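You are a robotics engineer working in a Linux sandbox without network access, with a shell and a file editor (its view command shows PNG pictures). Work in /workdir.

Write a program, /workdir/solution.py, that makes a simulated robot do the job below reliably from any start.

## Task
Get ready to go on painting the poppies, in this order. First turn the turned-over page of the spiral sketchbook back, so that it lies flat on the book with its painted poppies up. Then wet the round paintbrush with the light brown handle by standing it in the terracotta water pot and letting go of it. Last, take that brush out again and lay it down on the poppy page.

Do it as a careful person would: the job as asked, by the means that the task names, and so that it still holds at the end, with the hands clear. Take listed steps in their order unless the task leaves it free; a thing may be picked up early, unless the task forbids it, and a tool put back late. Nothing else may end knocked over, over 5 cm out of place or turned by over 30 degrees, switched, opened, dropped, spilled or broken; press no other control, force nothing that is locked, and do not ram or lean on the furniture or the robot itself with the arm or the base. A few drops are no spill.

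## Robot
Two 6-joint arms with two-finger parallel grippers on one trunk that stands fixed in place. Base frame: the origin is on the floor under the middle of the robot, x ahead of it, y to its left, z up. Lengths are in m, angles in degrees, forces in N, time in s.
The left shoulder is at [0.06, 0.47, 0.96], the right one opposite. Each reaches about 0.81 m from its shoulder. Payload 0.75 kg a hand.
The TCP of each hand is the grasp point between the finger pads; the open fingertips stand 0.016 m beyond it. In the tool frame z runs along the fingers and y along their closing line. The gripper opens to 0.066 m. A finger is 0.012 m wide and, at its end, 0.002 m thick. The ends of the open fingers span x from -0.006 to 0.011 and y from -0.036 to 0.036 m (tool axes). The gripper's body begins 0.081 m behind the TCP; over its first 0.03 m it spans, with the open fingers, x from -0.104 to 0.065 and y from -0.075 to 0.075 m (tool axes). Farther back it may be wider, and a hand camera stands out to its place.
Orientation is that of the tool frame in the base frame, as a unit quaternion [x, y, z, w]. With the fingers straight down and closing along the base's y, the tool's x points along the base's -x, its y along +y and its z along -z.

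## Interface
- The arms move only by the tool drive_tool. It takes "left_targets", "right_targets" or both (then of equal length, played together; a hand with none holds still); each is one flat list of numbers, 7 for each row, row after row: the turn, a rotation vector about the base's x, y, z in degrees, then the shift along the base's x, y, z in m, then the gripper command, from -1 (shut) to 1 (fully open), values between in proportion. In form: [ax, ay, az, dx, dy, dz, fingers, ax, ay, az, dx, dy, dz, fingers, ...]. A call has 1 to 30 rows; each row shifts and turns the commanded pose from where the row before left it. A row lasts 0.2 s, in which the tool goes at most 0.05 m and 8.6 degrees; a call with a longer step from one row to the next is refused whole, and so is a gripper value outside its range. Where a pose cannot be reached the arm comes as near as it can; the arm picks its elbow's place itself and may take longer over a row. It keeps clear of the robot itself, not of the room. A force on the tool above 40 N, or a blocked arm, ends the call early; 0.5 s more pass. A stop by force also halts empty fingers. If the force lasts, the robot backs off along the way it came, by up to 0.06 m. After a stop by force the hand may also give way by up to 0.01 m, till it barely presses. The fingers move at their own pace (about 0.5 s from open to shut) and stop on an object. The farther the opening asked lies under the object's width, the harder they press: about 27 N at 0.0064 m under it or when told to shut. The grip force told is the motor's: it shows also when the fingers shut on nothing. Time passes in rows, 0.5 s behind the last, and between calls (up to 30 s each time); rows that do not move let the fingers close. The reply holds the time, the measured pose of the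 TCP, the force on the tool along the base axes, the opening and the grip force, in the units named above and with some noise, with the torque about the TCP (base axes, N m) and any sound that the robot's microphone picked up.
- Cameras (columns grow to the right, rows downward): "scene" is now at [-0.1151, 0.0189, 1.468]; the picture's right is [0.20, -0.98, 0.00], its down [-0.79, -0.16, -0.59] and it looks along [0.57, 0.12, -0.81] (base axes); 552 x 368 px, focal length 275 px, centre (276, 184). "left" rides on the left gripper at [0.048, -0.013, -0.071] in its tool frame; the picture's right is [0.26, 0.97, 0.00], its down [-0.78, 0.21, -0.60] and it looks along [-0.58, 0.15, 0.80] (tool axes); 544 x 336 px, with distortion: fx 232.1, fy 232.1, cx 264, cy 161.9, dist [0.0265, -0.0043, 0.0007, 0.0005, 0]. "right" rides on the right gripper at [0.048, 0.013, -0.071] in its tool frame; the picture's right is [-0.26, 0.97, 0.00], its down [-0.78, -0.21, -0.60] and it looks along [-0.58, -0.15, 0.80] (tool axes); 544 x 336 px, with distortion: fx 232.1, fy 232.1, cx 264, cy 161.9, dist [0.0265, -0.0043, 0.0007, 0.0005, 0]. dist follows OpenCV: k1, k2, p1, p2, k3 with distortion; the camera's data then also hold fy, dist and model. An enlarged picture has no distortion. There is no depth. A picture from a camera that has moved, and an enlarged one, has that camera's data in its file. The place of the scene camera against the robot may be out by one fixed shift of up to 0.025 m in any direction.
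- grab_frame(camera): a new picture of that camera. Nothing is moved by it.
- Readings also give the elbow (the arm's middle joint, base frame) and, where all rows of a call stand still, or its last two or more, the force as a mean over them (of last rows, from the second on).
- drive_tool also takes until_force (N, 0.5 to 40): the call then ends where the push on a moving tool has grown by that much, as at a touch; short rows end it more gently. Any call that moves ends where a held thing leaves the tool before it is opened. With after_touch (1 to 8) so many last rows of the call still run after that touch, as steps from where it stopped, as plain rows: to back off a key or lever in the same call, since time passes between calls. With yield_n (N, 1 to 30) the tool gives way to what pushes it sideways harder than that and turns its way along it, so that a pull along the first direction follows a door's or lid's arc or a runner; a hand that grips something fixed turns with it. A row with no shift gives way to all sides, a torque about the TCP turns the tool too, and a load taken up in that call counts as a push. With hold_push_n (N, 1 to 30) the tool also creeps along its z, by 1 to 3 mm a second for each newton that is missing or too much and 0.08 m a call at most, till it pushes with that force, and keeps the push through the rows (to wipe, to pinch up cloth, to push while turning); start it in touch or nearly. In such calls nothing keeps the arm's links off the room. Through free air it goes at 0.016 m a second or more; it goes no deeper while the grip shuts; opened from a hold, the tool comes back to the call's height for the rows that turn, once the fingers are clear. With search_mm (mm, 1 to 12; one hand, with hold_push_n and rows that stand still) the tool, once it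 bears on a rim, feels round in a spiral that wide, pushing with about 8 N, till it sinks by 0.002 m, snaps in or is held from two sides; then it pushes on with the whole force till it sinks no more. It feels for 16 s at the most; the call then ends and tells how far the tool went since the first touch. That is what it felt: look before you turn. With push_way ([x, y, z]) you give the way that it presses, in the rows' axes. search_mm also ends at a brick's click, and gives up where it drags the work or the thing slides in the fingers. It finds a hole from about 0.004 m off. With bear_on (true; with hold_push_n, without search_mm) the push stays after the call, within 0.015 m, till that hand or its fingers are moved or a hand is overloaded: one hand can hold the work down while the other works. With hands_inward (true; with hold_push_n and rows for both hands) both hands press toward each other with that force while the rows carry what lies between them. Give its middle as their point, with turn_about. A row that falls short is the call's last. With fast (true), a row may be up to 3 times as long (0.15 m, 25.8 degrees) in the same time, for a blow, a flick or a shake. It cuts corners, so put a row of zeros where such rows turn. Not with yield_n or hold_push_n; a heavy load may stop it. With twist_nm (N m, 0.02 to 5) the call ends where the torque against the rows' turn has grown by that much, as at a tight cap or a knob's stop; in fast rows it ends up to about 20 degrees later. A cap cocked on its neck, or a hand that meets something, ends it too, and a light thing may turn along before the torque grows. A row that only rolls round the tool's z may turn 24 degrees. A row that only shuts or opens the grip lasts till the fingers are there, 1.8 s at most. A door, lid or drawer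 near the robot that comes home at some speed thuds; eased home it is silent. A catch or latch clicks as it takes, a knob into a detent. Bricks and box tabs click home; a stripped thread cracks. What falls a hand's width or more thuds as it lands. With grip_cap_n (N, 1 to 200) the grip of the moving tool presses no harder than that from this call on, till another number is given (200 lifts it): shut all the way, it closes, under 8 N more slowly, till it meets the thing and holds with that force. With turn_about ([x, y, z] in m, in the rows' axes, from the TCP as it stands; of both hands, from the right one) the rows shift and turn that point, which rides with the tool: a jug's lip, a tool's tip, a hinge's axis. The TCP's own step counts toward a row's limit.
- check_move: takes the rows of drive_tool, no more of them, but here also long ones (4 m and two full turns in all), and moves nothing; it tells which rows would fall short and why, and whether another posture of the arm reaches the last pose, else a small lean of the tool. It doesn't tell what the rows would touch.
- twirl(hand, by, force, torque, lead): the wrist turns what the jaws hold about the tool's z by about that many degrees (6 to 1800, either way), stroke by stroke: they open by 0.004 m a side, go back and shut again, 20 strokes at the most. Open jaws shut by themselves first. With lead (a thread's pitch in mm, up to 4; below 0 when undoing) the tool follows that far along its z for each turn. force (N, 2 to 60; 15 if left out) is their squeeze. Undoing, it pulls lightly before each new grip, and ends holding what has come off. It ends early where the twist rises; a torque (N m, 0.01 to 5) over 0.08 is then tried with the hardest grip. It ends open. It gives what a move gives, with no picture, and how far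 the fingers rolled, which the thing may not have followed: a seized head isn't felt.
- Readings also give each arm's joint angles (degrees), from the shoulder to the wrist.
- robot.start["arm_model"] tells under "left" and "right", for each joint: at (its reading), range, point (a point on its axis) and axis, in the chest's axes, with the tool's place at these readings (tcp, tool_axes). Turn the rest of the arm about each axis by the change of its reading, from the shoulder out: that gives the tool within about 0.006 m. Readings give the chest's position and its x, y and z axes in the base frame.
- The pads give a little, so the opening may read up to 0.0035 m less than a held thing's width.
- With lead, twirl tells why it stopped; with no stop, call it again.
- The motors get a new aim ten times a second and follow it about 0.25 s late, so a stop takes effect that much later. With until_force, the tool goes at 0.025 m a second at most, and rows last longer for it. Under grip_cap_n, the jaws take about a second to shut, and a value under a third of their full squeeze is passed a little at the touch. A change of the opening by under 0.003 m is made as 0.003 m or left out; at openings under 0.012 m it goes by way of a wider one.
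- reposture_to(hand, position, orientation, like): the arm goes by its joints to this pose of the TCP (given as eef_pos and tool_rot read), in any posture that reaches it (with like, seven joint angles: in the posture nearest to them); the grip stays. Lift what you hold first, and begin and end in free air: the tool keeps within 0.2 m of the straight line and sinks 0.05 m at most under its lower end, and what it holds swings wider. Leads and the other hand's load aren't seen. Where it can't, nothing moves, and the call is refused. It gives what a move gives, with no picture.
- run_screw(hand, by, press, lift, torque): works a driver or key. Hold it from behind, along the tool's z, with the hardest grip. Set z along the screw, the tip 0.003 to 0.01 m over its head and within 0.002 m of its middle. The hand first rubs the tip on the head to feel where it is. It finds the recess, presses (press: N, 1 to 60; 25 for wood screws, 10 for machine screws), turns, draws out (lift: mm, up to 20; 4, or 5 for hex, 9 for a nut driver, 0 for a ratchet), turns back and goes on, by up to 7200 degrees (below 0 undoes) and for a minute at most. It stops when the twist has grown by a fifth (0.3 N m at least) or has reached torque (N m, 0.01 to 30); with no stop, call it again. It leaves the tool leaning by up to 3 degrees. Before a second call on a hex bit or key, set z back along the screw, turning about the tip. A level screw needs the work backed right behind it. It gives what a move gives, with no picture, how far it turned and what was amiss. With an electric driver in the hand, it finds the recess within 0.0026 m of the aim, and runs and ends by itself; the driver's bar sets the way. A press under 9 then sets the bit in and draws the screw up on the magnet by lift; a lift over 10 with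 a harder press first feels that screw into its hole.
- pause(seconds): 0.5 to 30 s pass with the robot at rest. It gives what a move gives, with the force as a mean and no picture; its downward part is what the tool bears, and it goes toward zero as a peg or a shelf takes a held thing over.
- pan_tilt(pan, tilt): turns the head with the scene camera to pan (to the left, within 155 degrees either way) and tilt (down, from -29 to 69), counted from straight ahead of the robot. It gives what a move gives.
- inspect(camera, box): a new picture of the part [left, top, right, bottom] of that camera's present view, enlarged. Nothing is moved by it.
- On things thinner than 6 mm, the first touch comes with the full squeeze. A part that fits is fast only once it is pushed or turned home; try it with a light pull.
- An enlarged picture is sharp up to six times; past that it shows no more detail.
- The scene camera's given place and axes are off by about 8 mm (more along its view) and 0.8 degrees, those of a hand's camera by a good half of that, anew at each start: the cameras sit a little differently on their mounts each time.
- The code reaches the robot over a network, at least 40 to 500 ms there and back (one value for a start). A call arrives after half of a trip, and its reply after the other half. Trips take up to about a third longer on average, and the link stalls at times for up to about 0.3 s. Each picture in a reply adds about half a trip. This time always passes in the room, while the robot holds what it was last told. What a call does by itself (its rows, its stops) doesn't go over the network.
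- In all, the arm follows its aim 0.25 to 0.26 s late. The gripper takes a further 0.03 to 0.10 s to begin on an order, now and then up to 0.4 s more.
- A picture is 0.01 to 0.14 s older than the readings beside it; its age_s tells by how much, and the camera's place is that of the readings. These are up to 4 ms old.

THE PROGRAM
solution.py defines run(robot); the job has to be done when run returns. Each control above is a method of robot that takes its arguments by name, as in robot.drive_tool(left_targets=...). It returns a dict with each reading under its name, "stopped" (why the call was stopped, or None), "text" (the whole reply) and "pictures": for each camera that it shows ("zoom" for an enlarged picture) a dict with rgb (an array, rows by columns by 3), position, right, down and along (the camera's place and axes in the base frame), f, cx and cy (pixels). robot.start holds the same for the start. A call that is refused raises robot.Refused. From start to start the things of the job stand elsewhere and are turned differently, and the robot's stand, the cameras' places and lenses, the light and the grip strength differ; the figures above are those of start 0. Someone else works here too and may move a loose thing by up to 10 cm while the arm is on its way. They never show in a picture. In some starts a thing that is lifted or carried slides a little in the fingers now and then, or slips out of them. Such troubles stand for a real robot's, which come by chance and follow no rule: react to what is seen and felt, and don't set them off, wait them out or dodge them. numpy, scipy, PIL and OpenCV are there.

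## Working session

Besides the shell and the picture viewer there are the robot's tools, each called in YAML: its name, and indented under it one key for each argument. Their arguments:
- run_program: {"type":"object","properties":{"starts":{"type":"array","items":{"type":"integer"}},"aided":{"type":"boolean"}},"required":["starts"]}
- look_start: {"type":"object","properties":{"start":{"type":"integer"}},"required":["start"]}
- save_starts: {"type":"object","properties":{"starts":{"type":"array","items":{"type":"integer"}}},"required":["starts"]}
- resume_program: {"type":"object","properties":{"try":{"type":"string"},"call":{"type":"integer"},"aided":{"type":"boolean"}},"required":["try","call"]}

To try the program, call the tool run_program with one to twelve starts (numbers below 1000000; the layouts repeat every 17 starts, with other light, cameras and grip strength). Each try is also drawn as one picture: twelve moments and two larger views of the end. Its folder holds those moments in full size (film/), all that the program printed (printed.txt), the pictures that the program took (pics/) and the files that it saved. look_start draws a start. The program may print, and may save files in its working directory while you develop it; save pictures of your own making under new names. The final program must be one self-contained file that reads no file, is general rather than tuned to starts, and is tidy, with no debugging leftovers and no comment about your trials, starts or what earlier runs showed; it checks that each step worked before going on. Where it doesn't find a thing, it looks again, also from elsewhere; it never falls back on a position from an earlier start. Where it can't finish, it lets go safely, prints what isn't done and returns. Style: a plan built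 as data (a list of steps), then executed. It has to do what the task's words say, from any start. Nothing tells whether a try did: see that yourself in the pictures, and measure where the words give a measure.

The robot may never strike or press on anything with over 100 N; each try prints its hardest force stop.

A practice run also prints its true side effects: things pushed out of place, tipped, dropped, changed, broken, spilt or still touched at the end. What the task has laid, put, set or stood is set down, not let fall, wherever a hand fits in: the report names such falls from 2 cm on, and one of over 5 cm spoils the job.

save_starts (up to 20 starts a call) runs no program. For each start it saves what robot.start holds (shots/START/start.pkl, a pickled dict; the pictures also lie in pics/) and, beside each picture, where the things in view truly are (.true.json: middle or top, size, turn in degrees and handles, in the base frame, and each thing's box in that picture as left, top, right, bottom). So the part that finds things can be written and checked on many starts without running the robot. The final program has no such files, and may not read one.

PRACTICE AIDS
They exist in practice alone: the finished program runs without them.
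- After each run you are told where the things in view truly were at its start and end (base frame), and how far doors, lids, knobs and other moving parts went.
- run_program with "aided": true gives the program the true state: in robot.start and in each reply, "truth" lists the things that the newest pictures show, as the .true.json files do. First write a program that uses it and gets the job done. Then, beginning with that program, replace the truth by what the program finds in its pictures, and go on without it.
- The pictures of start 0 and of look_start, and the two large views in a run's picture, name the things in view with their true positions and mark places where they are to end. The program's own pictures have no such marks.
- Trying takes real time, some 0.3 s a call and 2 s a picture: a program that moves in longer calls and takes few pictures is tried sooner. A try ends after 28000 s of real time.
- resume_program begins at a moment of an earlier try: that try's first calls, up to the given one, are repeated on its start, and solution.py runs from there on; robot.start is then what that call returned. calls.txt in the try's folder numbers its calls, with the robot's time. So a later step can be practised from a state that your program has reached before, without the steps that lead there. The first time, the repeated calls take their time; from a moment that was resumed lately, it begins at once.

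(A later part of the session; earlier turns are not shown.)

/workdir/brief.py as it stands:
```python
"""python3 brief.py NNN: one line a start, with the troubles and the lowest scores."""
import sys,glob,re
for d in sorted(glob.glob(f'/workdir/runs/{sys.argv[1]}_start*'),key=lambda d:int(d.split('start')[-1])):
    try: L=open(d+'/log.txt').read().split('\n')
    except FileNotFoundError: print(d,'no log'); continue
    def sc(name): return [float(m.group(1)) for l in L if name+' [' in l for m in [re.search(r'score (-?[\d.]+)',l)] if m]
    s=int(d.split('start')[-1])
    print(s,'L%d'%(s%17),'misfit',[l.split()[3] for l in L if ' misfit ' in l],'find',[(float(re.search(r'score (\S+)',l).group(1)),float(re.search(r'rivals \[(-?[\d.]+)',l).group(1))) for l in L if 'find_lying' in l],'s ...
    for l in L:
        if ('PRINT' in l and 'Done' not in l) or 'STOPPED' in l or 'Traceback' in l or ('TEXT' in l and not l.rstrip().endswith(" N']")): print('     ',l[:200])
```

run_program:
  starts: [3001,48213,77120,150007,260444,333331,420019,518888,604321,717171,828282,939393]
  aided: false

```text
start 3001: the program ran to its end; ended at 279 s after 180 calls; force stops 0; side effects: none; picture: runs/022_start3001/film.png
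truly, at the start (base frame, m): poppy page middle [0.437, 0.155, 0.811], turned to 152.0 degrees (shut 0.0, open 160.0); round paintbrush middle [0.602, -0.24, 0.753], turned -90.0 degrees; terracotta water pot middle [0.564, -0.359, 0.795], turned 59.0 degrees; sketchbook middle [0.534, -0.022, 0.761], turned -61.0 degrees; palette lid middle [0.466, 0.262, 0.754], turned -84.0 degrees; paint palette middle [0.467, 0.267, 0.765], turned -84.0 degrees
truly, at the end (base frame, m): poppy page middle [0.539, -0.032, 0.765], turned to -0.0 degrees (shut 0.0, open 160.0); round paintbrush middle [0.538, -0.029, 0.77], turned 90.0 degrees; terracotta water pot middle [0.564, -0.359, 0.795], turned 58.0 degrees; sketchbook middle [0.534, -0.022, 0.761], turned -61.0 degrees; dryer switch middle [0.536, -0.498, 0.795], slid to -0.0 (shut 0.0, open 0.012)
truly, parts that move: poppy page turns from 0 (shut) to 160 (open) degrees: 152 at the start, -0 to 152 on the way, -0 at the end; dryer switch slides from 0 (shut) to 12 (open) mm: -0 at the start, -0 to -0 on the way, -0 at the end; bamboo slats turns from 115 (shut) to 0 (open) degrees: 115.5 at the start, 115.5 to 115.5 on the way, 115.5 at the end; bamboo slats turns from 62 (shut) to 0 (open) degrees: 62.3 at the start, 62.3 to 62.3 on the way, 62.3 at the end; bamboo slats turns from 30 (shut) to 0 (open) degrees: 2.3 at the start, 2.3 to 2.3 on the way, 2.3 at the end; bamboo slats turns from 30 (shut) to 0 (open) degrees: 0 at the start, 0 to 0 on the way, 0 at the end; bamboo slats turns from 34 (shut) to 0 (open) degrees: 33.7 at the start, 33.7 to 33.7 on the way, 33.7 at the end; bamboo slats turns from 30 (shut) to 0 (open) degrees: -0 at the start, -0 to -0 on the way, -0 at the end
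Done: the page is turned back, and the wetted brush lies on it.

start 48213: the program ran to its end; ended at 281 s after 179 calls; force stops 0; side effects: none; picture: runs/022_start48213/film.png
truly, at the start (base frame, m): poppy page middle [0.437, 0.155, 0.811], turned to 152.0 degrees (shut 0.0, open 160.0); round paintbrush middle [0.602, -0.24, 0.753], turned -90.0 degrees; terracotta water pot middle [0.463, -0.344, 0.795], turned 72.0 degrees; sketchbook middle [0.534, -0.022, 0.761], turned -61.0 degrees; palette lid middle [0.466, 0.262, 0.754], turned -84.0 degrees; paint palette middle [0.467, 0.267, 0.765], turned -84.0 degrees
truly, at the end (base frame, m): poppy page middle [0.54, -0.032, 0.765], turned to -0.0 degrees (shut 0.0, open 160.0); round paintbrush middle [0.534, -0.029, 0.77], turned 90.0 degrees; terracotta water pot middle [0.463, -0.344, 0.795], turned 72.0 degrees; sketchbook middle [0.534, -0.022, 0.761], turned -61.0 degrees; dryer switch middle [0.536, -0.498, 0.795], slid to -0.0 (shut 0.0, open 0.012)
truly, parts that move: poppy page turns from 0 (shut) to 160 (open) degrees: 152 at the start, -0 to 152 on the way, -0 at the end; dryer switch slides from 0 (shut) to 12 (open) mm: -0 at the start, -0 to -0 on the way, -0 at the end; bamboo slats turns from 115 (shut) to 0 (open) degrees: 115.5 at the start, 115.5 to 115.5 on the way, 115.5 at the end; bamboo slats turns from 62 (shut) to 0 (open) degrees: 62.3 at the start, 62.3 to 62.3 on the way, 62.3 at the end; bamboo slats turns from 30 (shut) to 0 (open) degrees: 2.3 at the start, 2.3 to 2.3 on the way, 2.3 at the end; bamboo slats turns from 30 (shut) to 0 (open) degrees: 0 at the start, 0 to 0 on the way, 0 at the end; bamboo slats turns from 34 (shut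) to 0 (open) degrees: 33.7 at the start, 33.7 to 33.7 on the way, 33.7 at the end; bamboo slats turns from 30 (shut) to 0 (open) degrees: -0 at the start, -0 to -0 on the way, -0 at the end
Done: the page is turned back, and the wetted brush lies on it.

start 77120: the program ran to its end; ended at 280 s after 175 calls; force stops 0; side effects: none; picture: runs/022_start77120/film.png
truly, at the start (base frame, m): poppy page middle [0.437, 0.155, 0.811], turned to 152.0 degrees (shut 0.0, open 160.0); round paintbrush middle [0.602, -0.24, 0.753], turned -90.0 degrees; terracotta water pot middle [0.527, -0.347, 0.795], turned 45.0 degrees; sketchbook middle [0.534, -0.022, 0.761], turned -61.0 degrees; palette lid middle [0.466, 0.262, 0.754], turned -84.0 degrees; paint palette middle [0.467, 0.267, 0.765], turned -84.0 degrees
truly, at the end (base frame, m): poppy page middle [0.54, -0.034, 0.765], turned to -0.0 degrees (shut 0.0, open 160.0); round paintbrush middle [0.547, -0.049, 0.77], turned 120.0 degrees; terracotta water pot middle [0.527, -0.347, 0.795], turned 45.0 degrees; sketchbook middle [0.534, -0.023, 0.761], turned -61.0 degrees; dryer switch middle [0.536, -0.498, 0.795], slid to -0.0 (shut 0.0, open 0.012)
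truly, parts that move: poppy page turns from 0 (shut) to 160 (open) degrees: 152 at the start, -0 to 152 on the way, -0 at the end; dryer switch slides from 0 (shut) to 12 (open) mm: -0 at the start, -0 to -0 on the way, -0 at the end; bamboo slats turns from 115 (shut) to 0 (open) degrees: 115.5 at the start, 115.5 to 115.5 on the way, 115.5 at the end; bamboo slats turns from 62 (shut) to 0 (open) degrees: 62.3 at the start, 62.3 to 62.3 on the way, 62.3 at the end; bamboo slats turns from 30 (shut) to 0 (open) degrees: 2.3 at the start, 2.3 to 2.3 on the way, 2.3 at the end; bamboo slats turns from 30 (shut) to 0 (open) degrees: 0 at the start, 0 to 0 on the way, 0 at the end; bamboo slats turns from 34 (shut) to 0 (open) degrees: 33.7 at the start, 33.7 to 33.7 on the way, 33.7 at the end; bamboo slats turns from 30 (shut) to 0 (open) degrees: -0 at the start, -0 to -0 on the way, -0 at the end
Done: the page is turned back, and the wetted brush lies on it.

start 150007: the program ran to its end; ended at 300 s after 180 calls; force stops 0; side effects: none; picture: runs/022_start150007/film.png
truly, at the start (base frame, m): poppy page middle [0.437, 0.105, 0.811], turned to 152.0 degrees (shut 0.0, open 160.0); round paintbrush middle [0.602, -0.29, 0.753], turned -90.0 degrees; terracotta water pot middle [0.549, -0.385, 0.795], turned -175.0 degrees; sketchbook middle [0.534, -0.072, 0.761], turned -61.0 degrees; palette lid middle [0.466, 0.212, 0.754], turned -84.0 degrees; paint palette middle [0.467, 0.217, 0.765], turned -84.0 degrees
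truly, at the end (base frame, m): poppy page middle [0.54, -0.082, 0.765], turned to -0.0 degrees (shut 0.0, open 160.0); round paintbrush middle [0.536, -0.079, 0.77], turned 90.0 degrees; terracotta water pot middle [0.549, -0.385, 0.795], turned -175.0 degrees; sketchbook middle [0.534, -0.071, 0.761], turned -61.0 degrees; dryer switch middle [0.536, -0.548, 0.795], slid to -0.0 (shut 0.0, open 0.012); pencil sketch middle [0.514, 0.491, 0.75], its own corners [[0.397, 0.63, 0.751], [0.422, 0.334, 0.75], [0.631, 0.352, 0.75], [0.606, 0.648, 0.75]], 100% lying open
truly, parts that move: poppy page turns from 0 (shut) to 160 (open) degrees: 152 at the start, -0 to 152 on the way, -0 at the end; dryer switch slides from 0 (shut) to 12 (open) mm: -0 at the start, -0 to -0 on the way, -0 at the end; bamboo slats turns from 115 (shut) to 0 (open) degrees: 115.5 at the start, 115.5 to 115.5 on the way, 115.5 at the end; bamboo slats turns from 62 (shut) to 0 (open) degrees: 62.3 at the start, 62.3 to 62.3 on the way, 62.3 at the end; bamboo slats turns from 30 (shut) to 0 (open) degrees: 2.3 at the start, 2.3 to 2.3 on the way, 2.3 at the end; bamboo slats turns from 34 (shut) to 0 (open) degrees: 33.7 at the start, 33.7 to 33.7 on the way, 33.7 at the end; bamboo slats turns from 30 (shut) to 0 (open) degrees: -0 at the start, -0 to -0 on the way, -0 at the end; bamboo slats turns from 30 (shut) to 0 (open) degrees: -0 at the start, -0 to -0 on the way, -0 at the end
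Done: the page is turned back, and the wetted brush lies on it.

start 260444: the program ran to its end; ended at 264 s after 181 calls; force stops 0; side effects: none; picture: runs/022_start260444/film.png
truly, at the start (base frame, m): poppy page middle [0.437, 0.155, 0.811], turned to 152.0 degrees (shut 0.0, open 160.0); round paintbrush middle [0.602, -0.24, 0.753], turned -90.0 degrees; terracotta water pot middle [0.546, -0.36, 0.795], turned -84.0 degrees; sketchbook middle [0.534, -0.022, 0.761], turned -61.0 degrees; palette lid middle [0.466, 0.262, 0.754], turned -84.0 degrees; paint palette middle [0.467, 0.267, 0.765], turned -84.0 degrees
truly, at the end (base frame, m): poppy page middle [0.539, -0.032, 0.765], turned to -0.0 degrees (shut 0.0, open 160.0); round paintbrush middle [0.544, -0.044, 0.77], turned 105.0 degrees; terracotta water pot middle [0.546, -0.36, 0.795], turned -84.0 degrees; sketchbook middle [0.534, -0.022, 0.761], turned -61.0 degrees; dryer switch middle [0.536, -0.498, 0.795], slid to -0.0 (shut 0.0, open 0.012)
truly, parts that move: poppy page turns from 0 (shut) to 160 (open) degrees: 152 at the start, -0 to 152 on the way, -0 at the end; dryer switch slides from 0 (shut) to 12 (open) mm: -0 at the start, -0 to -0 on the way, -0 at the end; bamboo slats turns from 115 (shut) to 0 (open) degrees: 115.5 at the start, 115.5 to 115.5 on the way, 115.5 at the end; bamboo slats turns from 62 (shut) to 0 (open) degrees: 62.3 at the start, 62.3 to 62.3 on the way, 62.3 at the end; bamboo slats turns from 30 (shut) to 0 (open) degrees: 2.3 at the start, 2.3 to 2.3 on the way, 2.3 at the end; bamboo slats turns from 30 (shut) to 0 (open) degrees: 0 at the start, 0 to 0 on the way, 0 at the end; bamboo slats turns from 34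 (shut) to 0 (open) degrees: 33.7 at the start, 33.7 to 33.7 on the way, 33.7 at the end; bamboo slats turns from 30 (shut) to 0 (open) degrees: -0 at the start, -0 to -0 on the way, -0 at the end
Done: the page is turned back, and the wetted brush lies on it.

start 333331: the program ran to its end; ended at 276 s after 187 calls; force stops 0; side effects: none; picture: runs/022_start333331/film.png
truly, at the start (base frame, m): poppy page middle [0.437, 0.105, 0.811], turned to 152.0 degrees (shut 0.0, open 160.0); round paintbrush middle [0.602, -0.29, 0.753], turned -90.0 degrees; terracotta water pot middle [0.553, -0.42, 0.795], turned -137.0 degrees; sketchbook middle [0.534, -0.072, 0.761], turned -61.0 degrees; palette lid middle [0.466, 0.212, 0.754], turned -84.0 degrees; paint palette middle [0.467, 0.217, 0.765], turned -84.0 degrees
truly, at the end (base frame, m): poppy page middle [0.542, -0.081, 0.765], turned to -0.0 degrees (shut 0.0, open 160.0); round paintbrush middle [0.54, -0.08, 0.769], turned 89.0 degrees; terracotta water pot middle [0.553, -0.42, 0.795], turned -137.0 degrees; sketchbook middle [0.536, -0.07, 0.761], turned -61.0 degrees; dryer switch middle [0.536, -0.548, 0.795], slid to -0.0 (shut 0.0, open 0.012); pencil sketch middle [0.514, 0.491, 0.75], its own corners [[0.397, 0.63, 0.751], [0.422, 0.334, 0.75], [0.631, 0.352, 0.75], [0.606, 0.648, 0.75]], 100% lying open
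truly, parts that move: poppy page turns from 0 (shut) to 160 (open) degrees: 152 at the start, -0 to 152 on the way, -0 at the end; dryer switch slides from 0 (shut) to 12 (open) mm: -0 at the start, -0 to -0 on the way, -0 at the end; bamboo slats turns from 115 (shut) to 0 (open) degrees: 115.5 at the start, 115.5 to 115.5 on the way, 115.5 at the end; bamboo slats turns from 62 (shut) to 0 (open) degrees: 62.3 at the start, 62.3 to 62.3 on the way, 62.3 at the end; bamboo slats turns from 30 (shut) to 0 (open) degrees: 2.3 at the start, 2.3 to 2.3 on the way, 2.3 at the end; bamboo slats turns from 30 (shut) to 0 (open) degrees: 0 at the start, 0 to 0 on the way, 0 at the end; bamboo slats turns from 34 (shut) to 0 (open) degrees: 33.7 at the start, 33.7 to 33.7 on the way, 33.7 at the end; bamboo slats turns from 30 (shut) to 0 (open) degrees: -0 at the start, -0 to -0 on the way, -0 at the end
Done: the page is turned back, and the wetted brush lies on it.

start 420019: the program ran to its end; ended at 299 s after 173 calls; force stops 0; side effects: none; picture: runs/022_start420019/film.png
truly, at the start (base frame, m): poppy page middle [0.387, 0.155, 0.811], turned to 152.0 degrees (shut 0.0, open 160.0); round paintbrush middle [0.552, -0.24, 0.753], turned -90.0 degrees; terracotta water pot middle [0.398, -0.291, 0.795], turned -100.0 degrees; sketchbook middle [0.484, -0.022, 0.761], turned -61.0 degrees; palette lid middle [0.416, 0.262, 0.754], turned -84.0 degrees; paint palette middle [0.417, 0.267, 0.765], turned -84.0 degrees; dryer switch middle [0.486, -0.498, 0.795], slid to -0.0 (shut 0.0, open 0.012); cordless hair dryer middle [0.486, -0.539, 0.779], turned -90.0 degrees
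truly, at the end (base frame, m): poppy page middle [0.489, -0.036, 0.765], turned to -0.0 degrees (shut 0.0, open 160.0); round paintbrush middle [0.488, -0.036, 0.77], turned 90.0 degrees; terracotta water pot middle [0.398, -0.291, 0.795], turned -100.0 degrees; sketchbook middle [0.483, -0.025, 0.761], turned -61.0 degrees; dryer switch middle [0.486, -0.498, 0.795], slid to -0.0 (shut 0.0, open 0.012); pencil sketch middle [0.464, 0.541, 0.75], its own corners [[0.347, 0.68, 0.751], [0.372, 0.384, 0.75], [0.581, 0.402, 0.75], [0.556, 0.698, 0.75]], 100% lying open; cordless hair dryer middle [0.486, -0.539, 0.779], turned -90.0 degrees; paint palette middle [0.417, 0.267, 0.765], turned -84.0 degrees
truly, parts that move: poppy page turns from 0 (shut) to 160 (open) degrees: 152 at the start, -0 to 152 on the way, -0 at the end; dryer switch slides from 0 (shut) to 12 (open) mm: -0 at the start, -0 to -0 on the way, -0 at the end; bamboo slats turns from 62 (shut) to 0 (open) degrees: 62.3 at the start, 62.3 to 62.3 on the way, 62.3 at the end; bamboo slats turns from 30 (shut) to 0 (open) degrees: 2.3 at the start, 2.3 to 2.3 on the way, 2.3 at the end; bamboo slats turns from 30 (shut) to 0 (open) degrees: 0 at the start, 0 to 0 on the way, 0 at the end; bamboo slats turns from 34 (shut) to 0 (open) degrees: 33.7 at the start, 33.7 to 33.7 on the way, 33.7 at the end; bamboo slats turns from 30 (shut) to 0 (open) degrees: -0 at the start, -0 to -0 on the way, -0 at the end; bamboo slats turns from 115 (shut) to 0 (open) degrees: 115.5 at the start, 115.5 to 115.5 on the way, 115.5 at the end
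Done: the page is turned back, and the wetted brush lies on it.

start 518888: the program ran to its end; ended at 252 s after 173 calls; force stops 0; side effects: none; picture: runs/022_start518888/film.png
truly, at the start (base frame, m): poppy page middle [0.437, 0.105, 0.811], turned to 152.0 degrees (shut 0.0, open 160.0); round paintbrush middle [0.602, -0.29, 0.753], turned -90.0 degrees; terracotta water pot middle [0.446, -0.34, 0.795], turned -166.0 degrees; sketchbook middle [0.534, -0.072, 0.761], turned -61.0 degrees; palette lid middle [0.466, 0.212, 0.754], turned -84.0 degrees; paint palette middle [0.467, 0.217, 0.765], turned -84.0 degrees
truly, at the end (base frame, m): poppy page middle [0.539, -0.085, 0.765], turned to -0.0 degrees (shut 0.0, open 160.0); round paintbrush middle [0.538, -0.084, 0.77], turned 90.0 degrees; terracotta water pot middle [0.446, -0.34, 0.795], turned -166.0 degrees; sketchbook middle [0.533, -0.075, 0.761], turned -61.0 degrees; dryer switch middle [0.536, -0.548, 0.795], slid to -0.0 (shut 0.0, open 0.012); pencil sketch middle [0.514, 0.491, 0.75], its own corners [[0.397, 0.63, 0.751], [0.422, 0.334, 0.75], [0.631, 0.352, 0.75], [0.606, 0.648, 0.75]], 100% lying open
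truly, parts that move: poppy page turns from 0 (shut) to 160 (open) degrees: 152 at the start, -0 to 152 on the way, -0 at the end; dryer switch slides from 0 (shut) to 12 (open) mm: -0 at the start, -0 to -0 on the way, -0 at the end; bamboo slats turns from 115 (shut) to 0 (open) degrees: 115.5 at the start, 115.5 to 115.5 on the way, 115.5 at the end; bamboo slats turns from 62 (shut) to 0 (open) degrees: 62.3 at the start, 62.3 to 62.3 on the way, 62.3 at the end; bamboo slats turns from 30 (shut) to 0 (open) degrees: 2.3 at the start, 2.3 to 2.3 on the way, 2.3 at the end; bamboo slats turns from 34 (shut) to 0 (open) degrees: 33.7 at the start, 33.7 to 33.7 on the way, 33.7 at the end; bamboo slats turns from 30 (shut) to 0 (open) degrees: -0 at the start, -0 to -0 on the way, -0 at the end; bamboo slats turns from -34 (shut) to 0 (open) degrees: -33.7 at the start, -33.7 to -33.7 on the way, -33.7 at the end
Done: the page is turned back, and the wetted brush lies on it.

start 604321: the program ran to its end; ended at 294 s after 178 calls; force stops 0; side effects: none; picture: runs/022_start604321/film.png
truly, at the start (base frame, m): poppy page middle [0.437, 0.105, 0.811], turned to 152.0 degrees (shut 0.0, open 160.0); round paintbrush middle [0.602, -0.29, 0.753], turned -90.0 degrees; terracotta water pot middle [0.467, -0.399, 0.795], turned 170.0 degrees; sketchbook middle [0.534, -0.072, 0.761], turned -61.0 degrees; palette lid middle [0.466, 0.212, 0.754], turned -84.0 degrees; paint palette middle [0.467, 0.217, 0.765], turned -84.0 degrees
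truly, at the end (base frame, m): poppy page middle [0.541, -0.082, 0.765], turned to -0.0 degrees (shut 0.0, open 160.0); round paintbrush middle [0.535, -0.078, 0.77], turned 90.0 degrees; terracotta water pot middle [0.467, -0.399, 0.795], turned 170.0 degrees; sketchbook middle [0.535, -0.072, 0.761], turned -61.0 degrees; dryer switch middle [0.536, -0.548, 0.795], slid to -0.0 (shut 0.0, open 0.012); pencil sketch middle [0.514, 0.491, 0.75], its own corners [[0.397, 0.63, 0.751], [0.422, 0.334, 0.75], [0.631, 0.352, 0.75], [0.606, 0.648, 0.75]], 100% lying open
truly, parts that move: poppy page turns from 0 (shut) to 160 (open) degrees: 152 at the start, -0 to 152 on the way, -0 at the end; dryer switch slides from 0 (shut) to 12 (open) mm: -0 at the start, -0 to -0 on the way, -0 at the end; bamboo slats turns from 62 (shut) to 0 (open) degrees: 62.3 at the start, 62.3 to 62.3 on the way, 62.3 at the end; bamboo slats turns from 115 (shut) to 0 (open) degrees: 115.5 at the start, 115.5 to 115.5 on the way, 115.5 at the end; bamboo slats turns from 30 (shut) to 0 (open) degrees: 2.3 at the start, 2.3 to 2.3 on the way, 2.3 at the end; bamboo slats turns from 34 (shut) to 0 (open) degrees: 33.7 at the start, 33.7 to 33.7 on the way, 33.7 at the end; bamboo slats turns from 30 (shut) to 0 (open) degrees: -0 at the start, -0 to -0 on the way, -0 at the end; bamboo slats turns from 30 (shut) to 0 (open) degrees: -0 at the start, -0 to -0 on the way, -0 at the end
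Done: the page is turned back, and the wetted brush lies on it.

start 717171: the program ran to its end; ended at 323 s after 179 calls; force stops 0; side effects: none; picture: runs/022_start717171/film.png
truly, at the start (base frame, m): poppy page middle [0.437, 0.155, 0.811], turned to 152.0 degrees (shut 0.0, open 160.0); round paintbrush middle [0.602, -0.24, 0.753], turned -90.0 degrees; terracotta water pot middle [0.564, -0.359, 0.795], turned 59.0 degrees; sketchbook middle [0.534, -0.022, 0.761], turned -61.0 degrees; palette lid middle [0.466, 0.262, 0.754], turned -84.0 degrees; paint palette middle [0.467, 0.267, 0.765], turned -84.0 degrees
truly, at the end (base frame, m): poppy page middle [0.539, -0.035, 0.765], turned to -0.0 degrees (shut 0.0, open 160.0); round paintbrush middle [0.535, -0.03, 0.77], turned 90.0 degrees; terracotta water pot middle [0.564, -0.359, 0.795], turned 59.0 degrees; sketchbook middle [0.533, -0.025, 0.761], turned -61.0 degrees; dryer switch middle [0.536, -0.498, 0.795], slid to -0.0 (shut 0.0, open 0.012)
truly, parts that move: poppy page turns from 0 (shut) to 160 (open) degrees: 152 at the start, -0 to 152 on the way, -0 at the end; dryer switch slides from 0 (shut) to 12 (open) mm: -0 at the start, -0 to -0 on the way, -0 at the end; bamboo slats turns from 115 (shut) to 0 (open) degrees: 115.5 at the start, 115.5 to 115.5 on the way, 115.5 at the end; bamboo slats turns from 62 (shut) to 0 (open) degrees: 62.3 at the start, 62.3 to 62.3 on the way, 62.3 at the end; bamboo slats turns from 30 (shut) to 0 (open) degrees: 2.3 at the start, 2.3 to 2.3 on the way, 2.3 at the end; bamboo slats turns from 30 (shut) to 0 (open) degrees: 0 at the start, 0 to 0 on the way, 0 at the end; bamboo slats turns from 34 (shut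) to 0 (open) degrees: 33.7 at the start, 33.7 to 33.7 on the way, 33.7 at the end; bamboo slats turns from 30 (shut) to 0 (open) degrees: -0 at the start, -0 to -0 on the way, -0 at the end
Done: the page is turned back, and the wetted brush lies on it.

start 828282: the program ran to its end; ended at 278 s after 176 calls; force stops 0; side effects: none; picture: runs/022_start828282/film.png
truly, at the start (base frame, m): poppy page middle [0.437, 0.155, 0.811], turned to 152.0 degrees (shut 0.0, open 160.0); round paintbrush middle [0.602, -0.24, 0.753], turned -90.0 degrees; terracotta water pot middle [0.527, -0.347, 0.795], turned 45.0 degrees; sketchbook middle [0.534, -0.022, 0.761], turned -61.0 degrees; palette lid middle [0.466, 0.262, 0.754], turned -84.0 degrees; paint palette middle [0.467, 0.267, 0.765], turned -84.0 degrees
truly, at the end (base frame, m): poppy page middle [0.54, -0.033, 0.765], turned to -0.0 degrees (shut 0.0, open 160.0); round paintbrush middle [0.546, -0.05, 0.77], turned 121.0 degrees; terracotta water pot middle [0.527, -0.347, 0.795], turned 45.0 degrees; sketchbook middle [0.534, -0.023, 0.761], turned -61.0 degrees; dryer switch middle [0.536, -0.498, 0.795], slid to -0.0 (shut 0.0, open 0.012)
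truly, parts that move: poppy page turns from 0 (shut) to 160 (open) degrees: 152 at the start, -0 to 152 on the way, -0 at the end; dryer switch slides from 0 (shut) to 12 (open) mm: -0 at the start, -0 to -0 on the way, -0 at the end; bamboo slats turns from 115 (shut) to 0 (open) degrees: 115.5 at the start, 115.5 to 115.5 on the way, 115.5 at the end; bamboo slats turns from 62 (shut) to 0 (open) degrees: 62.3 at the start, 62.3 to 62.3 on the way, 62.3 at the end; bamboo slats turns from 30 (shut) to 0 (open) degrees: 2.3 at the start, 2.3 to 2.3 on the way, 2.3 at the end; bamboo slats turns from 30 (shut) to 0 (open) degrees: 0 at the start, 0 to 0 on the way, 0 at the end; bamboo slats turns from 34 (shut) to 0 (open) degrees: 33.7 at the start, 33.7 to 33.7 on the way, 33.7 at the end; bamboo slats turns from 30 (shut) to 0 (open) degrees: -0 at the start, -0 to -0 on the way, -0 at the end
Done: the page is turned back, and the wetted brush lies on it.

start 939393: the program ran to its end; ended at 264 s after 179 calls; force stops 0; side effects: none; picture: runs/022_start939393/film.png
truly, at the start (base frame, m): poppy page middle [0.387, 0.105, 0.811], turned to 152.0 degrees (shut 0.0, open 160.0); round paintbrush middle [0.552, -0.29, 0.753], turned -90.0 degrees; terracotta water pot middle [0.494, -0.381, 0.795], turned 162.0 degrees; sketchbook middle [0.484, -0.072, 0.761], turned -61.0 degrees; palette lid middle [0.416, 0.212, 0.754], turned -84.0 degrees; paint palette middle [0.417, 0.217, 0.765], turned -84.0 degrees
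truly, at the end (base frame, m): poppy page middle [0.49, -0.082, 0.765], turned to -0.0 degrees (shut 0.0, open 160.0); round paintbrush middle [0.483, -0.08, 0.77], turned 75.0 degrees; terracotta water pot middle [0.494, -0.381, 0.795], turned 162.0 degrees; sketchbook middle [0.484, -0.071, 0.761], turned -61.0 degrees; dryer switch middle [0.486, -0.548, 0.795], slid to -0.0 (shut 0.0, open 0.012); pencil sketch middle [0.464, 0.491, 0.75], its own corners [[0.347, 0.63, 0.751], [0.372, 0.334, 0.75], [0.581, 0.352, 0.75], [0.556, 0.648, 0.75]], 100% lying open; cordless hair dryer middle [0.486, -0.589, 0.779], turned -90.0 degrees
truly, parts that move: poppy page turns from 0 (shut) to 160 (open) degrees: 152 at the start, -0 to 152 on the way, -0 at the end; dryer switch slides from 0 (shut) to 12 (open) mm: -0 at the start, -0 to -0 on the way, -0 at the end; bamboo slats turns from 115 (shut) to 0 (open) degrees: 115.5 at the start, 115.5 to 115.5 on the way, 115.5 at the end; bamboo slats turns from 62 (shut) to 0 (open) degrees: 62.3 at the start, 62.3 to 62.3 on the way, 62.3 at the end; bamboo slats turns from 30 (shut) to 0 (open) degrees: 2.3 at the start, 2.3 to 2.3 on the way, 2.3 at the end; bamboo slats turns from 34 (shut) to 0 (open) degrees: 33.7 at the start, 33.7 to 33.7 on the way, 33.7 at the end; bamboo slats turns from 30 (shut) to 0 (open) degrees: -0 at the start, -0 to -0 on the way, -0 at the end; bamboo slats turns from -34 (shut) to 0 (open) degrees: -33.7 at the start, -33.7 to -33.7 on the way, -33.7 at the end
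Done: the page is turned back, and the wetted brush lies on it.
```

```bash
cd /workdir; python3 brief.py 022 | sed -E 's/(0\.[0-9]{3})[0-9]+/\1/g' | cut -c1-240; ls runs/022_start3001 runs/022_start3001/film
```

```text
3001 L9 misfit ['0.266'] find [(0.642, 0.259), (0.64, 0.257), (0.559, 0.230)] stand [0.763, 0.757] held [0.624, 0.736, 0.793, 0.704, 0.178] w ['5.1', '3.5', '3.0']
48213 L1 misfit ['0.278'] find [(0.581, 0.236), (0.588, 0.243), (0.443, 0.172)] stand [0.772, 0.761] held [0.896, 0.535, 0.819, 0.701, 0.248] w ['5.7', '3.5', '3.2']
77120 L8 misfit ['0.248'] find [(0.604, 0.238), (0.604, 0.225), (0.531, 0.173)] stand [0.739, 0.72] held [0.25, 0.459, 0.733, 0.604, 0.4] w ['3.2', '3.4', '3.0']
150007 L16 misfit ['0.279'] find [(0.618, 0.256), (0.619, 0.246), (0.544, 0.243)] stand [0.665, 0.697] held [0.214, 0.392, 0.754, 0.655, 0.188] w ['3.4', '3.6', '3.2']
260444 L4 misfit ['0.262'] find [(0.562, 0.231), (0.569, 0.194), (0.532, 0.143)] stand [0.687, 0.659] held [0.718, 0.77, 0.746, 0.699, 0.28] w ['5.3', '3.8', '3.2']
333331 L12 misfit ['0.254'] find [(0.64, 0.259), (0.642, 0.252), (0.585, 0.232)] stand [0.732, 0.739] held [0.763, 0.496, 0.842, 0.703, 0.175] w ['5.1', '3.4', '3.1']
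420019 L0 misfit ['0.291'] find [(0.56, 0.187), (0.567, 0.186), (0.442, 0.167)] stand [0.69, 0.691] held [0.524, 0.471, 0.702, 0.584, 0.066] w ['5.8', '3.5', '3.2']
518888 L14 misfit ['0.262'] find [(0.673, 0.296), (0.679, 0.296), (0.591, 0.256)] stand [0.671, 0.675] held [0.62, 0.386, 0.731, 0.567, 0.105] w ['5.7', '3.6', '2.9']
604321 L5 misfit ['0.289'] find [(0.635, 0.261), (0.633, 0.272), (0.567, 0.254)] stand [0.67, 0.737] held [0.967, 0.292, 0.773, 0.648, 0.203] w ['5.7', '3.4', '3.0']
717171 L9 misfit ['0.271'] find [(0.604, 0.231), (0.606, 0.237), (0.509, 0.168)] stand [0.715, 0.733] held [0.775, 0.475, 0.679, 0.597, 0.1] w ['5.0', '3.2', '2.9']
828282 L8 misfit ['0.271'] find [(0.617, 0.261), (0.618, 0.261), (0.563, 0.172)] stand [0.708, 0.717] held [0.754, 0.528, 0.844, 0.718, 0.35] w ['3.5', '3.5', '3.0']
939393 L7 misfit ['0.253'] find [(0.672, 0.294), (0.666, 0.284), (0.579, 0.238)] stand [0.723, 0.717] held [0.362, 0.262, 0.714, 0.747, 0.222] w ['4.3', '3.4', '3.2']
runs/022_start3001:
calls.txt
film
film.png
lag.pkl
log.txt
pics
printed.txt
rec.pkl
solution.py

runs/022_start3001/film:
00_0s.png
01_13s.png
02_32s.png
03_53s.png
04_76s.png
05_96s.png
06_123s.png
07_146s.png
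08_175s.png
09_209s.png
10_246s.png
11_279s.png
```

View /workdir/runs/022_start939393/film.png

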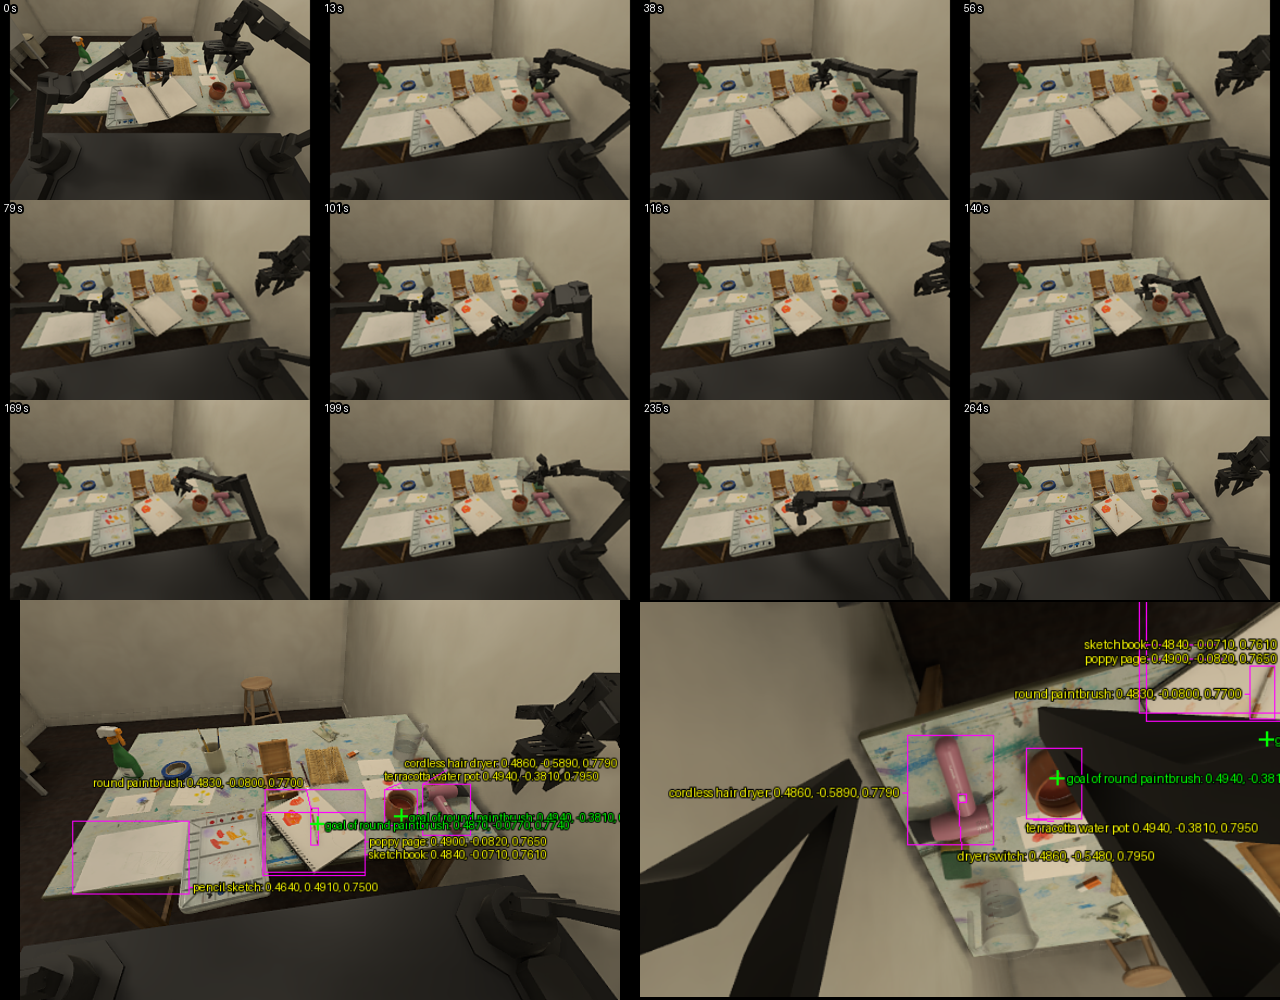

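```bash
cd /workdir; for d in runs/022_start*; do echo "$d"; grep -E "find_lying|fit_lying|fit_standing|HEARD" $d/log.txt | sed -E 's/rivals.*//; s/ +/ /g' | awk '{ $2=""; print }' | grep -vE "fit_standing.*score (-|0.0|0.1)" | cut -c1-110 | sed -E 's/\[[0-9]+\]//' | awk 'NR>2' ; done 2>&1 | head -130
```

```text
runs/022_start150007
116.2  HEARD heard: thud
133.9  find_lying  mid [ 599.9 -285.7 755.7] az 0.3 el 0.0 score 0.619
133.9  fit_lying  mid [ 599.9 -285.7 755.7] az 0.3 el 0.0 score 0.619
150.2  fit_lying  mid [ 602. -286.2 755.7] az 0.6 el 0.0 score 0.876
193.7  fit_lying  mid [ 609.8 -296.2 755.7] az 119.1 el 0.0 score 0.807
199.3  fit_lying  mid [ 609.2 -295.2 755.7] az 119.2 el 0.0 score 0.992
239.8  fit_standing  mid [ 550.6 -365. 817.9] az 77.1 el 45.8 score 0.665
245.0  fit_standing  mid [ 550.1 -364.8 818.4] az 76.6 el 45.6 score 0.697
292.1  find_lying  mid [548.1 -77.3 755.7] az -179.6 el 0.0 score 0.544
292.1  fit_lying  mid [536.7 -75.9 770.2] az -179.6 el 0.0 score 0.554
runs/022_start260444
106.3  HEARD heard: thud
122.8  find_lying  mid [ 621.4 -244.5 751.9] az -0.5 el 0.0 score 0.569
122.8  fit_lying  mid [ 621.4 -244.5 751.9] az -0.5 el 0.0 score 0.569
137.4  fit_lying  mid [ 620. -245.2 751.9] az -0.2 el 0.0 score 1.198
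169.5  fit_lying  mid [ 482. -295. 751.9] az 60.0 el 0.0 score 1.186
175.7  fit_lying  mid [ 481. -296.2 751.9] az 60.2 el 0.0 score 0.964
209.5  fit_standing  mid [ 575.7 -353.3 815.8] az 45.7 el 45.6 score 0.687
212.8  fit_standing  mid [ 575.7 -353.4 815.6] az 46.1 el 45.9 score 0.659
258.2  find_lying  mid [576.7 -48.6 751.9] az -164.5 el 0.0 score 0.532
258.2  fit_lying  mid [565.4 -47.1 766.4] az -164.4 el 0.0 score 0.542
runs/022_start3001
107.3  HEARD heard: thud
124.0  find_lying  mid [ 609.2 -242.4 753.1] az 0.1 el 0.0 score 0.640
124.0  fit_lying  mid [ 609.2 -242.4 753.1] az 0.1 el 0.0 score 0.640
140.5  fit_lying  mid [ 611.3 -242.8 753.1] az -0.2 el 0.0 score 0.929
183.1  fit_lying  mid [ 467.1 -320.4 753.1] az 76.0 el 0.0 score 1.029
189.5  fit_lying  mid [ 465.1 -321.9 753.1] az 74.8 el 0.0 score 1.069
225.8  fit_standing  mid [ 583.2 -350.9 815.5] az 45.6 el 45.8 score 0.763
229.2  fit_standing  mid [ 584.3 -349.5 816.8] az 45.1 el 46.5 score 0.757
272.5  find_lying  mid [560.1 -30.8 753.1] az -179.4 el 0.0 score 0.559
272.5  fit_lying  mid [548. -31. 767.6] az -179.8 el 0.0 score 0.567
runs/022_start333331
106.5  HEARD heard: thud
123.7  find_lying  mid [ 595.2 -279.2 753.7] az 1.0 el 0.0 score 0.642
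123.7  fit_lying  mid [ 595.2 -279.2 753.7] az 1.0 el 0.0 score 0.642
138.2  fit_lying  mid [ 594.6 -279.2 753.7] az 0.8 el 0.0 score 1.066
176.2  fit_lying  mid [ 589.1 -296.4 753.7] az 120.0 el 0.0 score 1.001
182.7  fit_lying  mid [ 589.5 -296.3 753.7] az 120.6 el 0.0 score 1.018
220.8  fit_standing  mid [ 564.7 -402.4 817.4] az 32.1 el 46.0 score 0.732
224.1  fit_standing  mid [ 566.1 -402.2 816.2] az 33.5 el 47.6 score 0.739
270.0  find_lying  mid [544.5 -70.6 753.7] az 179.6 el 0.0 score 0.585
270.0  fit_lying  mid [531.8 -69.2 768.2] az 179.6 el 0.0 score 0.591
runs/022_start420019
114.5  HEARD heard: thud
131.8  find_lying  mid [ 554.9 -243.7 748.9] az 0.2 el 0.0 score 0.567
131.8  fit_lying  mid [ 554.9 -243.7 748.9] az 0.2 el 0.0 score 0.567
149.4  fit_lying  mid [ 553.4 -243.8 748.9] az 0.0 el 0.0 score 1.165
193.8  fit_lying  mid [ 561.9 -245.2 748.9] az 119.5 el 0.0 score 1.080
200.1  fit_lying  mid [ 561.8 -245.5 748.9] az 119.2 el 0.0 score 0.959
239.2  fit_standing  mid [ 408.4 -281.7 812.2] az 55.0 el 43.9 score 0.690
243.9  fit_standing  mid [ 409.7 -281.1 812.4] az 55.1 el 43.6 score 0.691
291.2  find_lying  mid [501.9 -38.5 748.9] az 179.1 el 0.0 score 0.442
291.2  fit_lying  mid [491.8 -38.2 763.4] az 179.1 el 0.0 score 0.463
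runs/022_start48213
106.0  HEARD heard: thud
122.8  find_lying  mid [ 593.4 -235.9 751.8] az 0.6 el 0.0 score 0.588
122.8  fit_lying  mid [ 593.5 -235.9 751.8] az 0.6 el 0.0 score 0.588
138.4  fit_lying  mid [ 593. -236. 751.8] az 0.6 el 0.0 score 1.038
183.0  fit_lying  mid [ 585.3 -294.9 751.8] az 119.8 el 0.0 score 1.071
191.7  fit_lying  mid [ 585. -294.7 751.8] az 120.2 el 0.0 score 1.036
226.5  fit_standing  mid [ 461. -326.6 814.4] az 60.1 el 45.3 score 0.772
229.9  fit_standing  mid [ 461.7 -326.9 813.3] az 61.2 el 46.4 score 0.761
274.8  find_lying  mid [539.2 -26.4 751.8] az -179.6 el 0.0 score 0.443
274.8  fit_lying  mid [526.4 -25.9 766.3] az -179.7 el 0.0 score 0.442
runs/022_start518888
102.8  HEARD heard: thud
119.7  find_lying  mid [ 599.5 -287.3 752.4] az 0.3 el 0.0 score 0.679
119.7  fit_lying  mid [ 599.5 -287.3 752.4] az 0.3 el 0.0 score 0.679
132.4  fit_lying  mid [ 599.8 -287.9 752.4] az 0.8 el 0.0 score 1.065
166.9  fit_lying  mid [ 586.3 -297.2 752.4] az 119.8 el 0.0 score 1.214
170.8  fit_lying  mid [ 587.3 -298.2 752.4] az 119.8 el 0.0 score 1.009
203.0  fit_standing  mid [ 451.2 -322.8 814.6] az 62.5 el 46.8 score 0.671
206.1  fit_standing  mid [ 451.6 -322.7 814.5] az 62.6 el 46.4 score 0.675
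246.3  find_lying  mid [549.1 -81.8 752.4] az -179.6 el 0.0 score 0.591
246.3  fit_lying  mid [537.2 -80.4 766.9] az -179.3 el 0.0 score 0.608
runs/022_start604321
115.0  HEARD heard: thud
132.6  find_lying  mid [ 606.6 -292.1 754.1] az -0.4 el 0.0 score 0.633
132.6  fit_lying  mid [ 606.6 -292.1 754.1] az -0.4 el 0.0 score 0.633
148.1  fit_lying  mid [ 608.5 -292.4 754.1] az 0.0 el 0.0 score 1.124
189.1  fit_lying  mid [ 583. -320.4 754.1] az 135.0 el 0.0 score 1.223
194.2  fit_lying  mid [ 582.4 -320.3 754.1] az 134.8 el 0.0 score 0.767
234.2  fit_standing  mid [ 478.1 -385.8 815.9] az 62.4 el 45.9 score 0.670
238.4  fit_standing  mid [ 478.3 -385.2 816.5] az 62.2 el 45.5 score 0.737
285.6  find_lying  mid [555.3 -81.8 754.1] az -179.6 el 0.0 score 0.567
285.6  fit_lying  mid [542.6 -80.3 768.6] az -179.6 el 0.0 score 0.588
runs/022_start717171
123.2  HEARD heard: thud
141.0  find_lying  mid [ 609.5 -244.3 751.9] az -0.2 el 0.0 score 0.606
141.0  fit_lying  mid [ 609.5 -244.3 751.9] az -0.2 el 0.0 score 0.606
157.6  fit_lying  mid [ 610.5 -244.7 751.9] az -0.4 el 0.0 score 1.124
201.3  fit_lying  mid [ 458.7 -321.1 751.9] az -104.5 el 0.0 score 1.190
210.6  fit_lying  mid [ 457.1 -320.4 751.9] az -103.9 el 0.0 score 0.852
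257.7  fit_standing  mid [ 582.5 -352.1 814.1] az 45.3 el 45.6 score 0.715
262.4  fit_standing  mid [ 583.7 -350.6 815.1] az 45.3 el 46.5 score 0.733
314.5  find_lying  mid [558.6 -33.9 751.9] az -179.5 el 0.0 score 0.509
314.5  fit_lying  mid [546.5 -33.3 766.4] az -179.7 el 0.0 score 0.510
runs/022_start77120
105.8  HEARD heard: thud
122.8  find_lying  mid [ 609.8 -235. 752.9] az 0.3 el 0.0 score 0.604
122.8  fit_lying  mid [ 609.8 -235. 752.9] az 0.3 el 0.0 score 0.604
137.6  fit_lying  mid [ 610.3 -235.2 752.9] az 0.3 el 0.0 score 0.829
176.7  fit_lying  mid [ 587.8 -244.8 752.9] az 119.3 el 0.0 score 0.807
182.9  fit_lying  mid [ 588.4 -246. 752.9] az 119.5 el 0.0 score 1.013
220.3  fit_standing  mid [ 544.8 -328.6 815.8] az 61.9 el 45.7 score 0.739
223.9  fit_standing  mid [ 543.9 -328.2 816.6] az 61.7 el 45.7 score 0.720
273.0  find_lying  mid [567.6 -43. 752.9] az -149.4 el 0.0 score 0.531
273.0  fit_lying  mid [554.2 -42.9 767.4] az -149.5 el 0.0 score 0.539
runs/022_start828282
104.8  HEARD heard: thud
121.4  find_lying  mid [ 608.5 -235.1 755.4] az -0.0 el 0.0 score 0.618
121.4  fit_lying  mid [ 608.5 -235.1 755.4] az -0.0 el 0.0 score 0.618
137.7  fit_lying  mid [ 608.8 -234.4 755.4] az -0.0 el 0.0 score 1.291
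176.8  fit_lying  mid [ 582. -245.1 755.4] az 119.9 el 0.0 score 1.296
185.4  fit_lying  mid [ 582.4 -246.7 755.4] az 119.5 el 0.0 score 0.962
221.8  fit_standing  mid [ 541.6 -328. 818.9] az 60.7 el 45.6 score 0.708
225.0  fit_standing  mid [ 542.2 -328.1 818.6] az 61.8 el 45.7 score 0.717
271.4  find_lying  mid [564. -45.5 755.4] az -148.8 el 0.0 score 0.563
271.4  fit_lying  mid [551.9 -44.4 769.9] az -148.9 el 0.0 score 0.579
runs/022_start939393
101.0  HEARD heard: thud
117.6  find_lying  mid [ 552.7 -287.2 758. ] az 0.3 el 0.0 score 0.666
117.6  fit_lying  mid [ 552.7 -287.2 758. ] az 0.3 el 0.0 score 0.666
131.9  fit_lying  mid [ 553.9 -287.1 758. ] az 0.2 el 0.0 score 1.332
170.4  fit_lying  mid [ 580.3 -271. 758. ] az 136.0 el 0.0 score 0.996
179.5  fit_lying  mid [ 581.7 -272. 758. ] az 135.8 el 0.0 score 0.668
213.4  fit_standing  mid [ 504.7 -364.1 819.8] az 58.9 el 45.8 score 0.723
216.6  fit_standing  mid [ 504.1 -364.9 818.8] az 59.1 el 46.1 score 0.717
```

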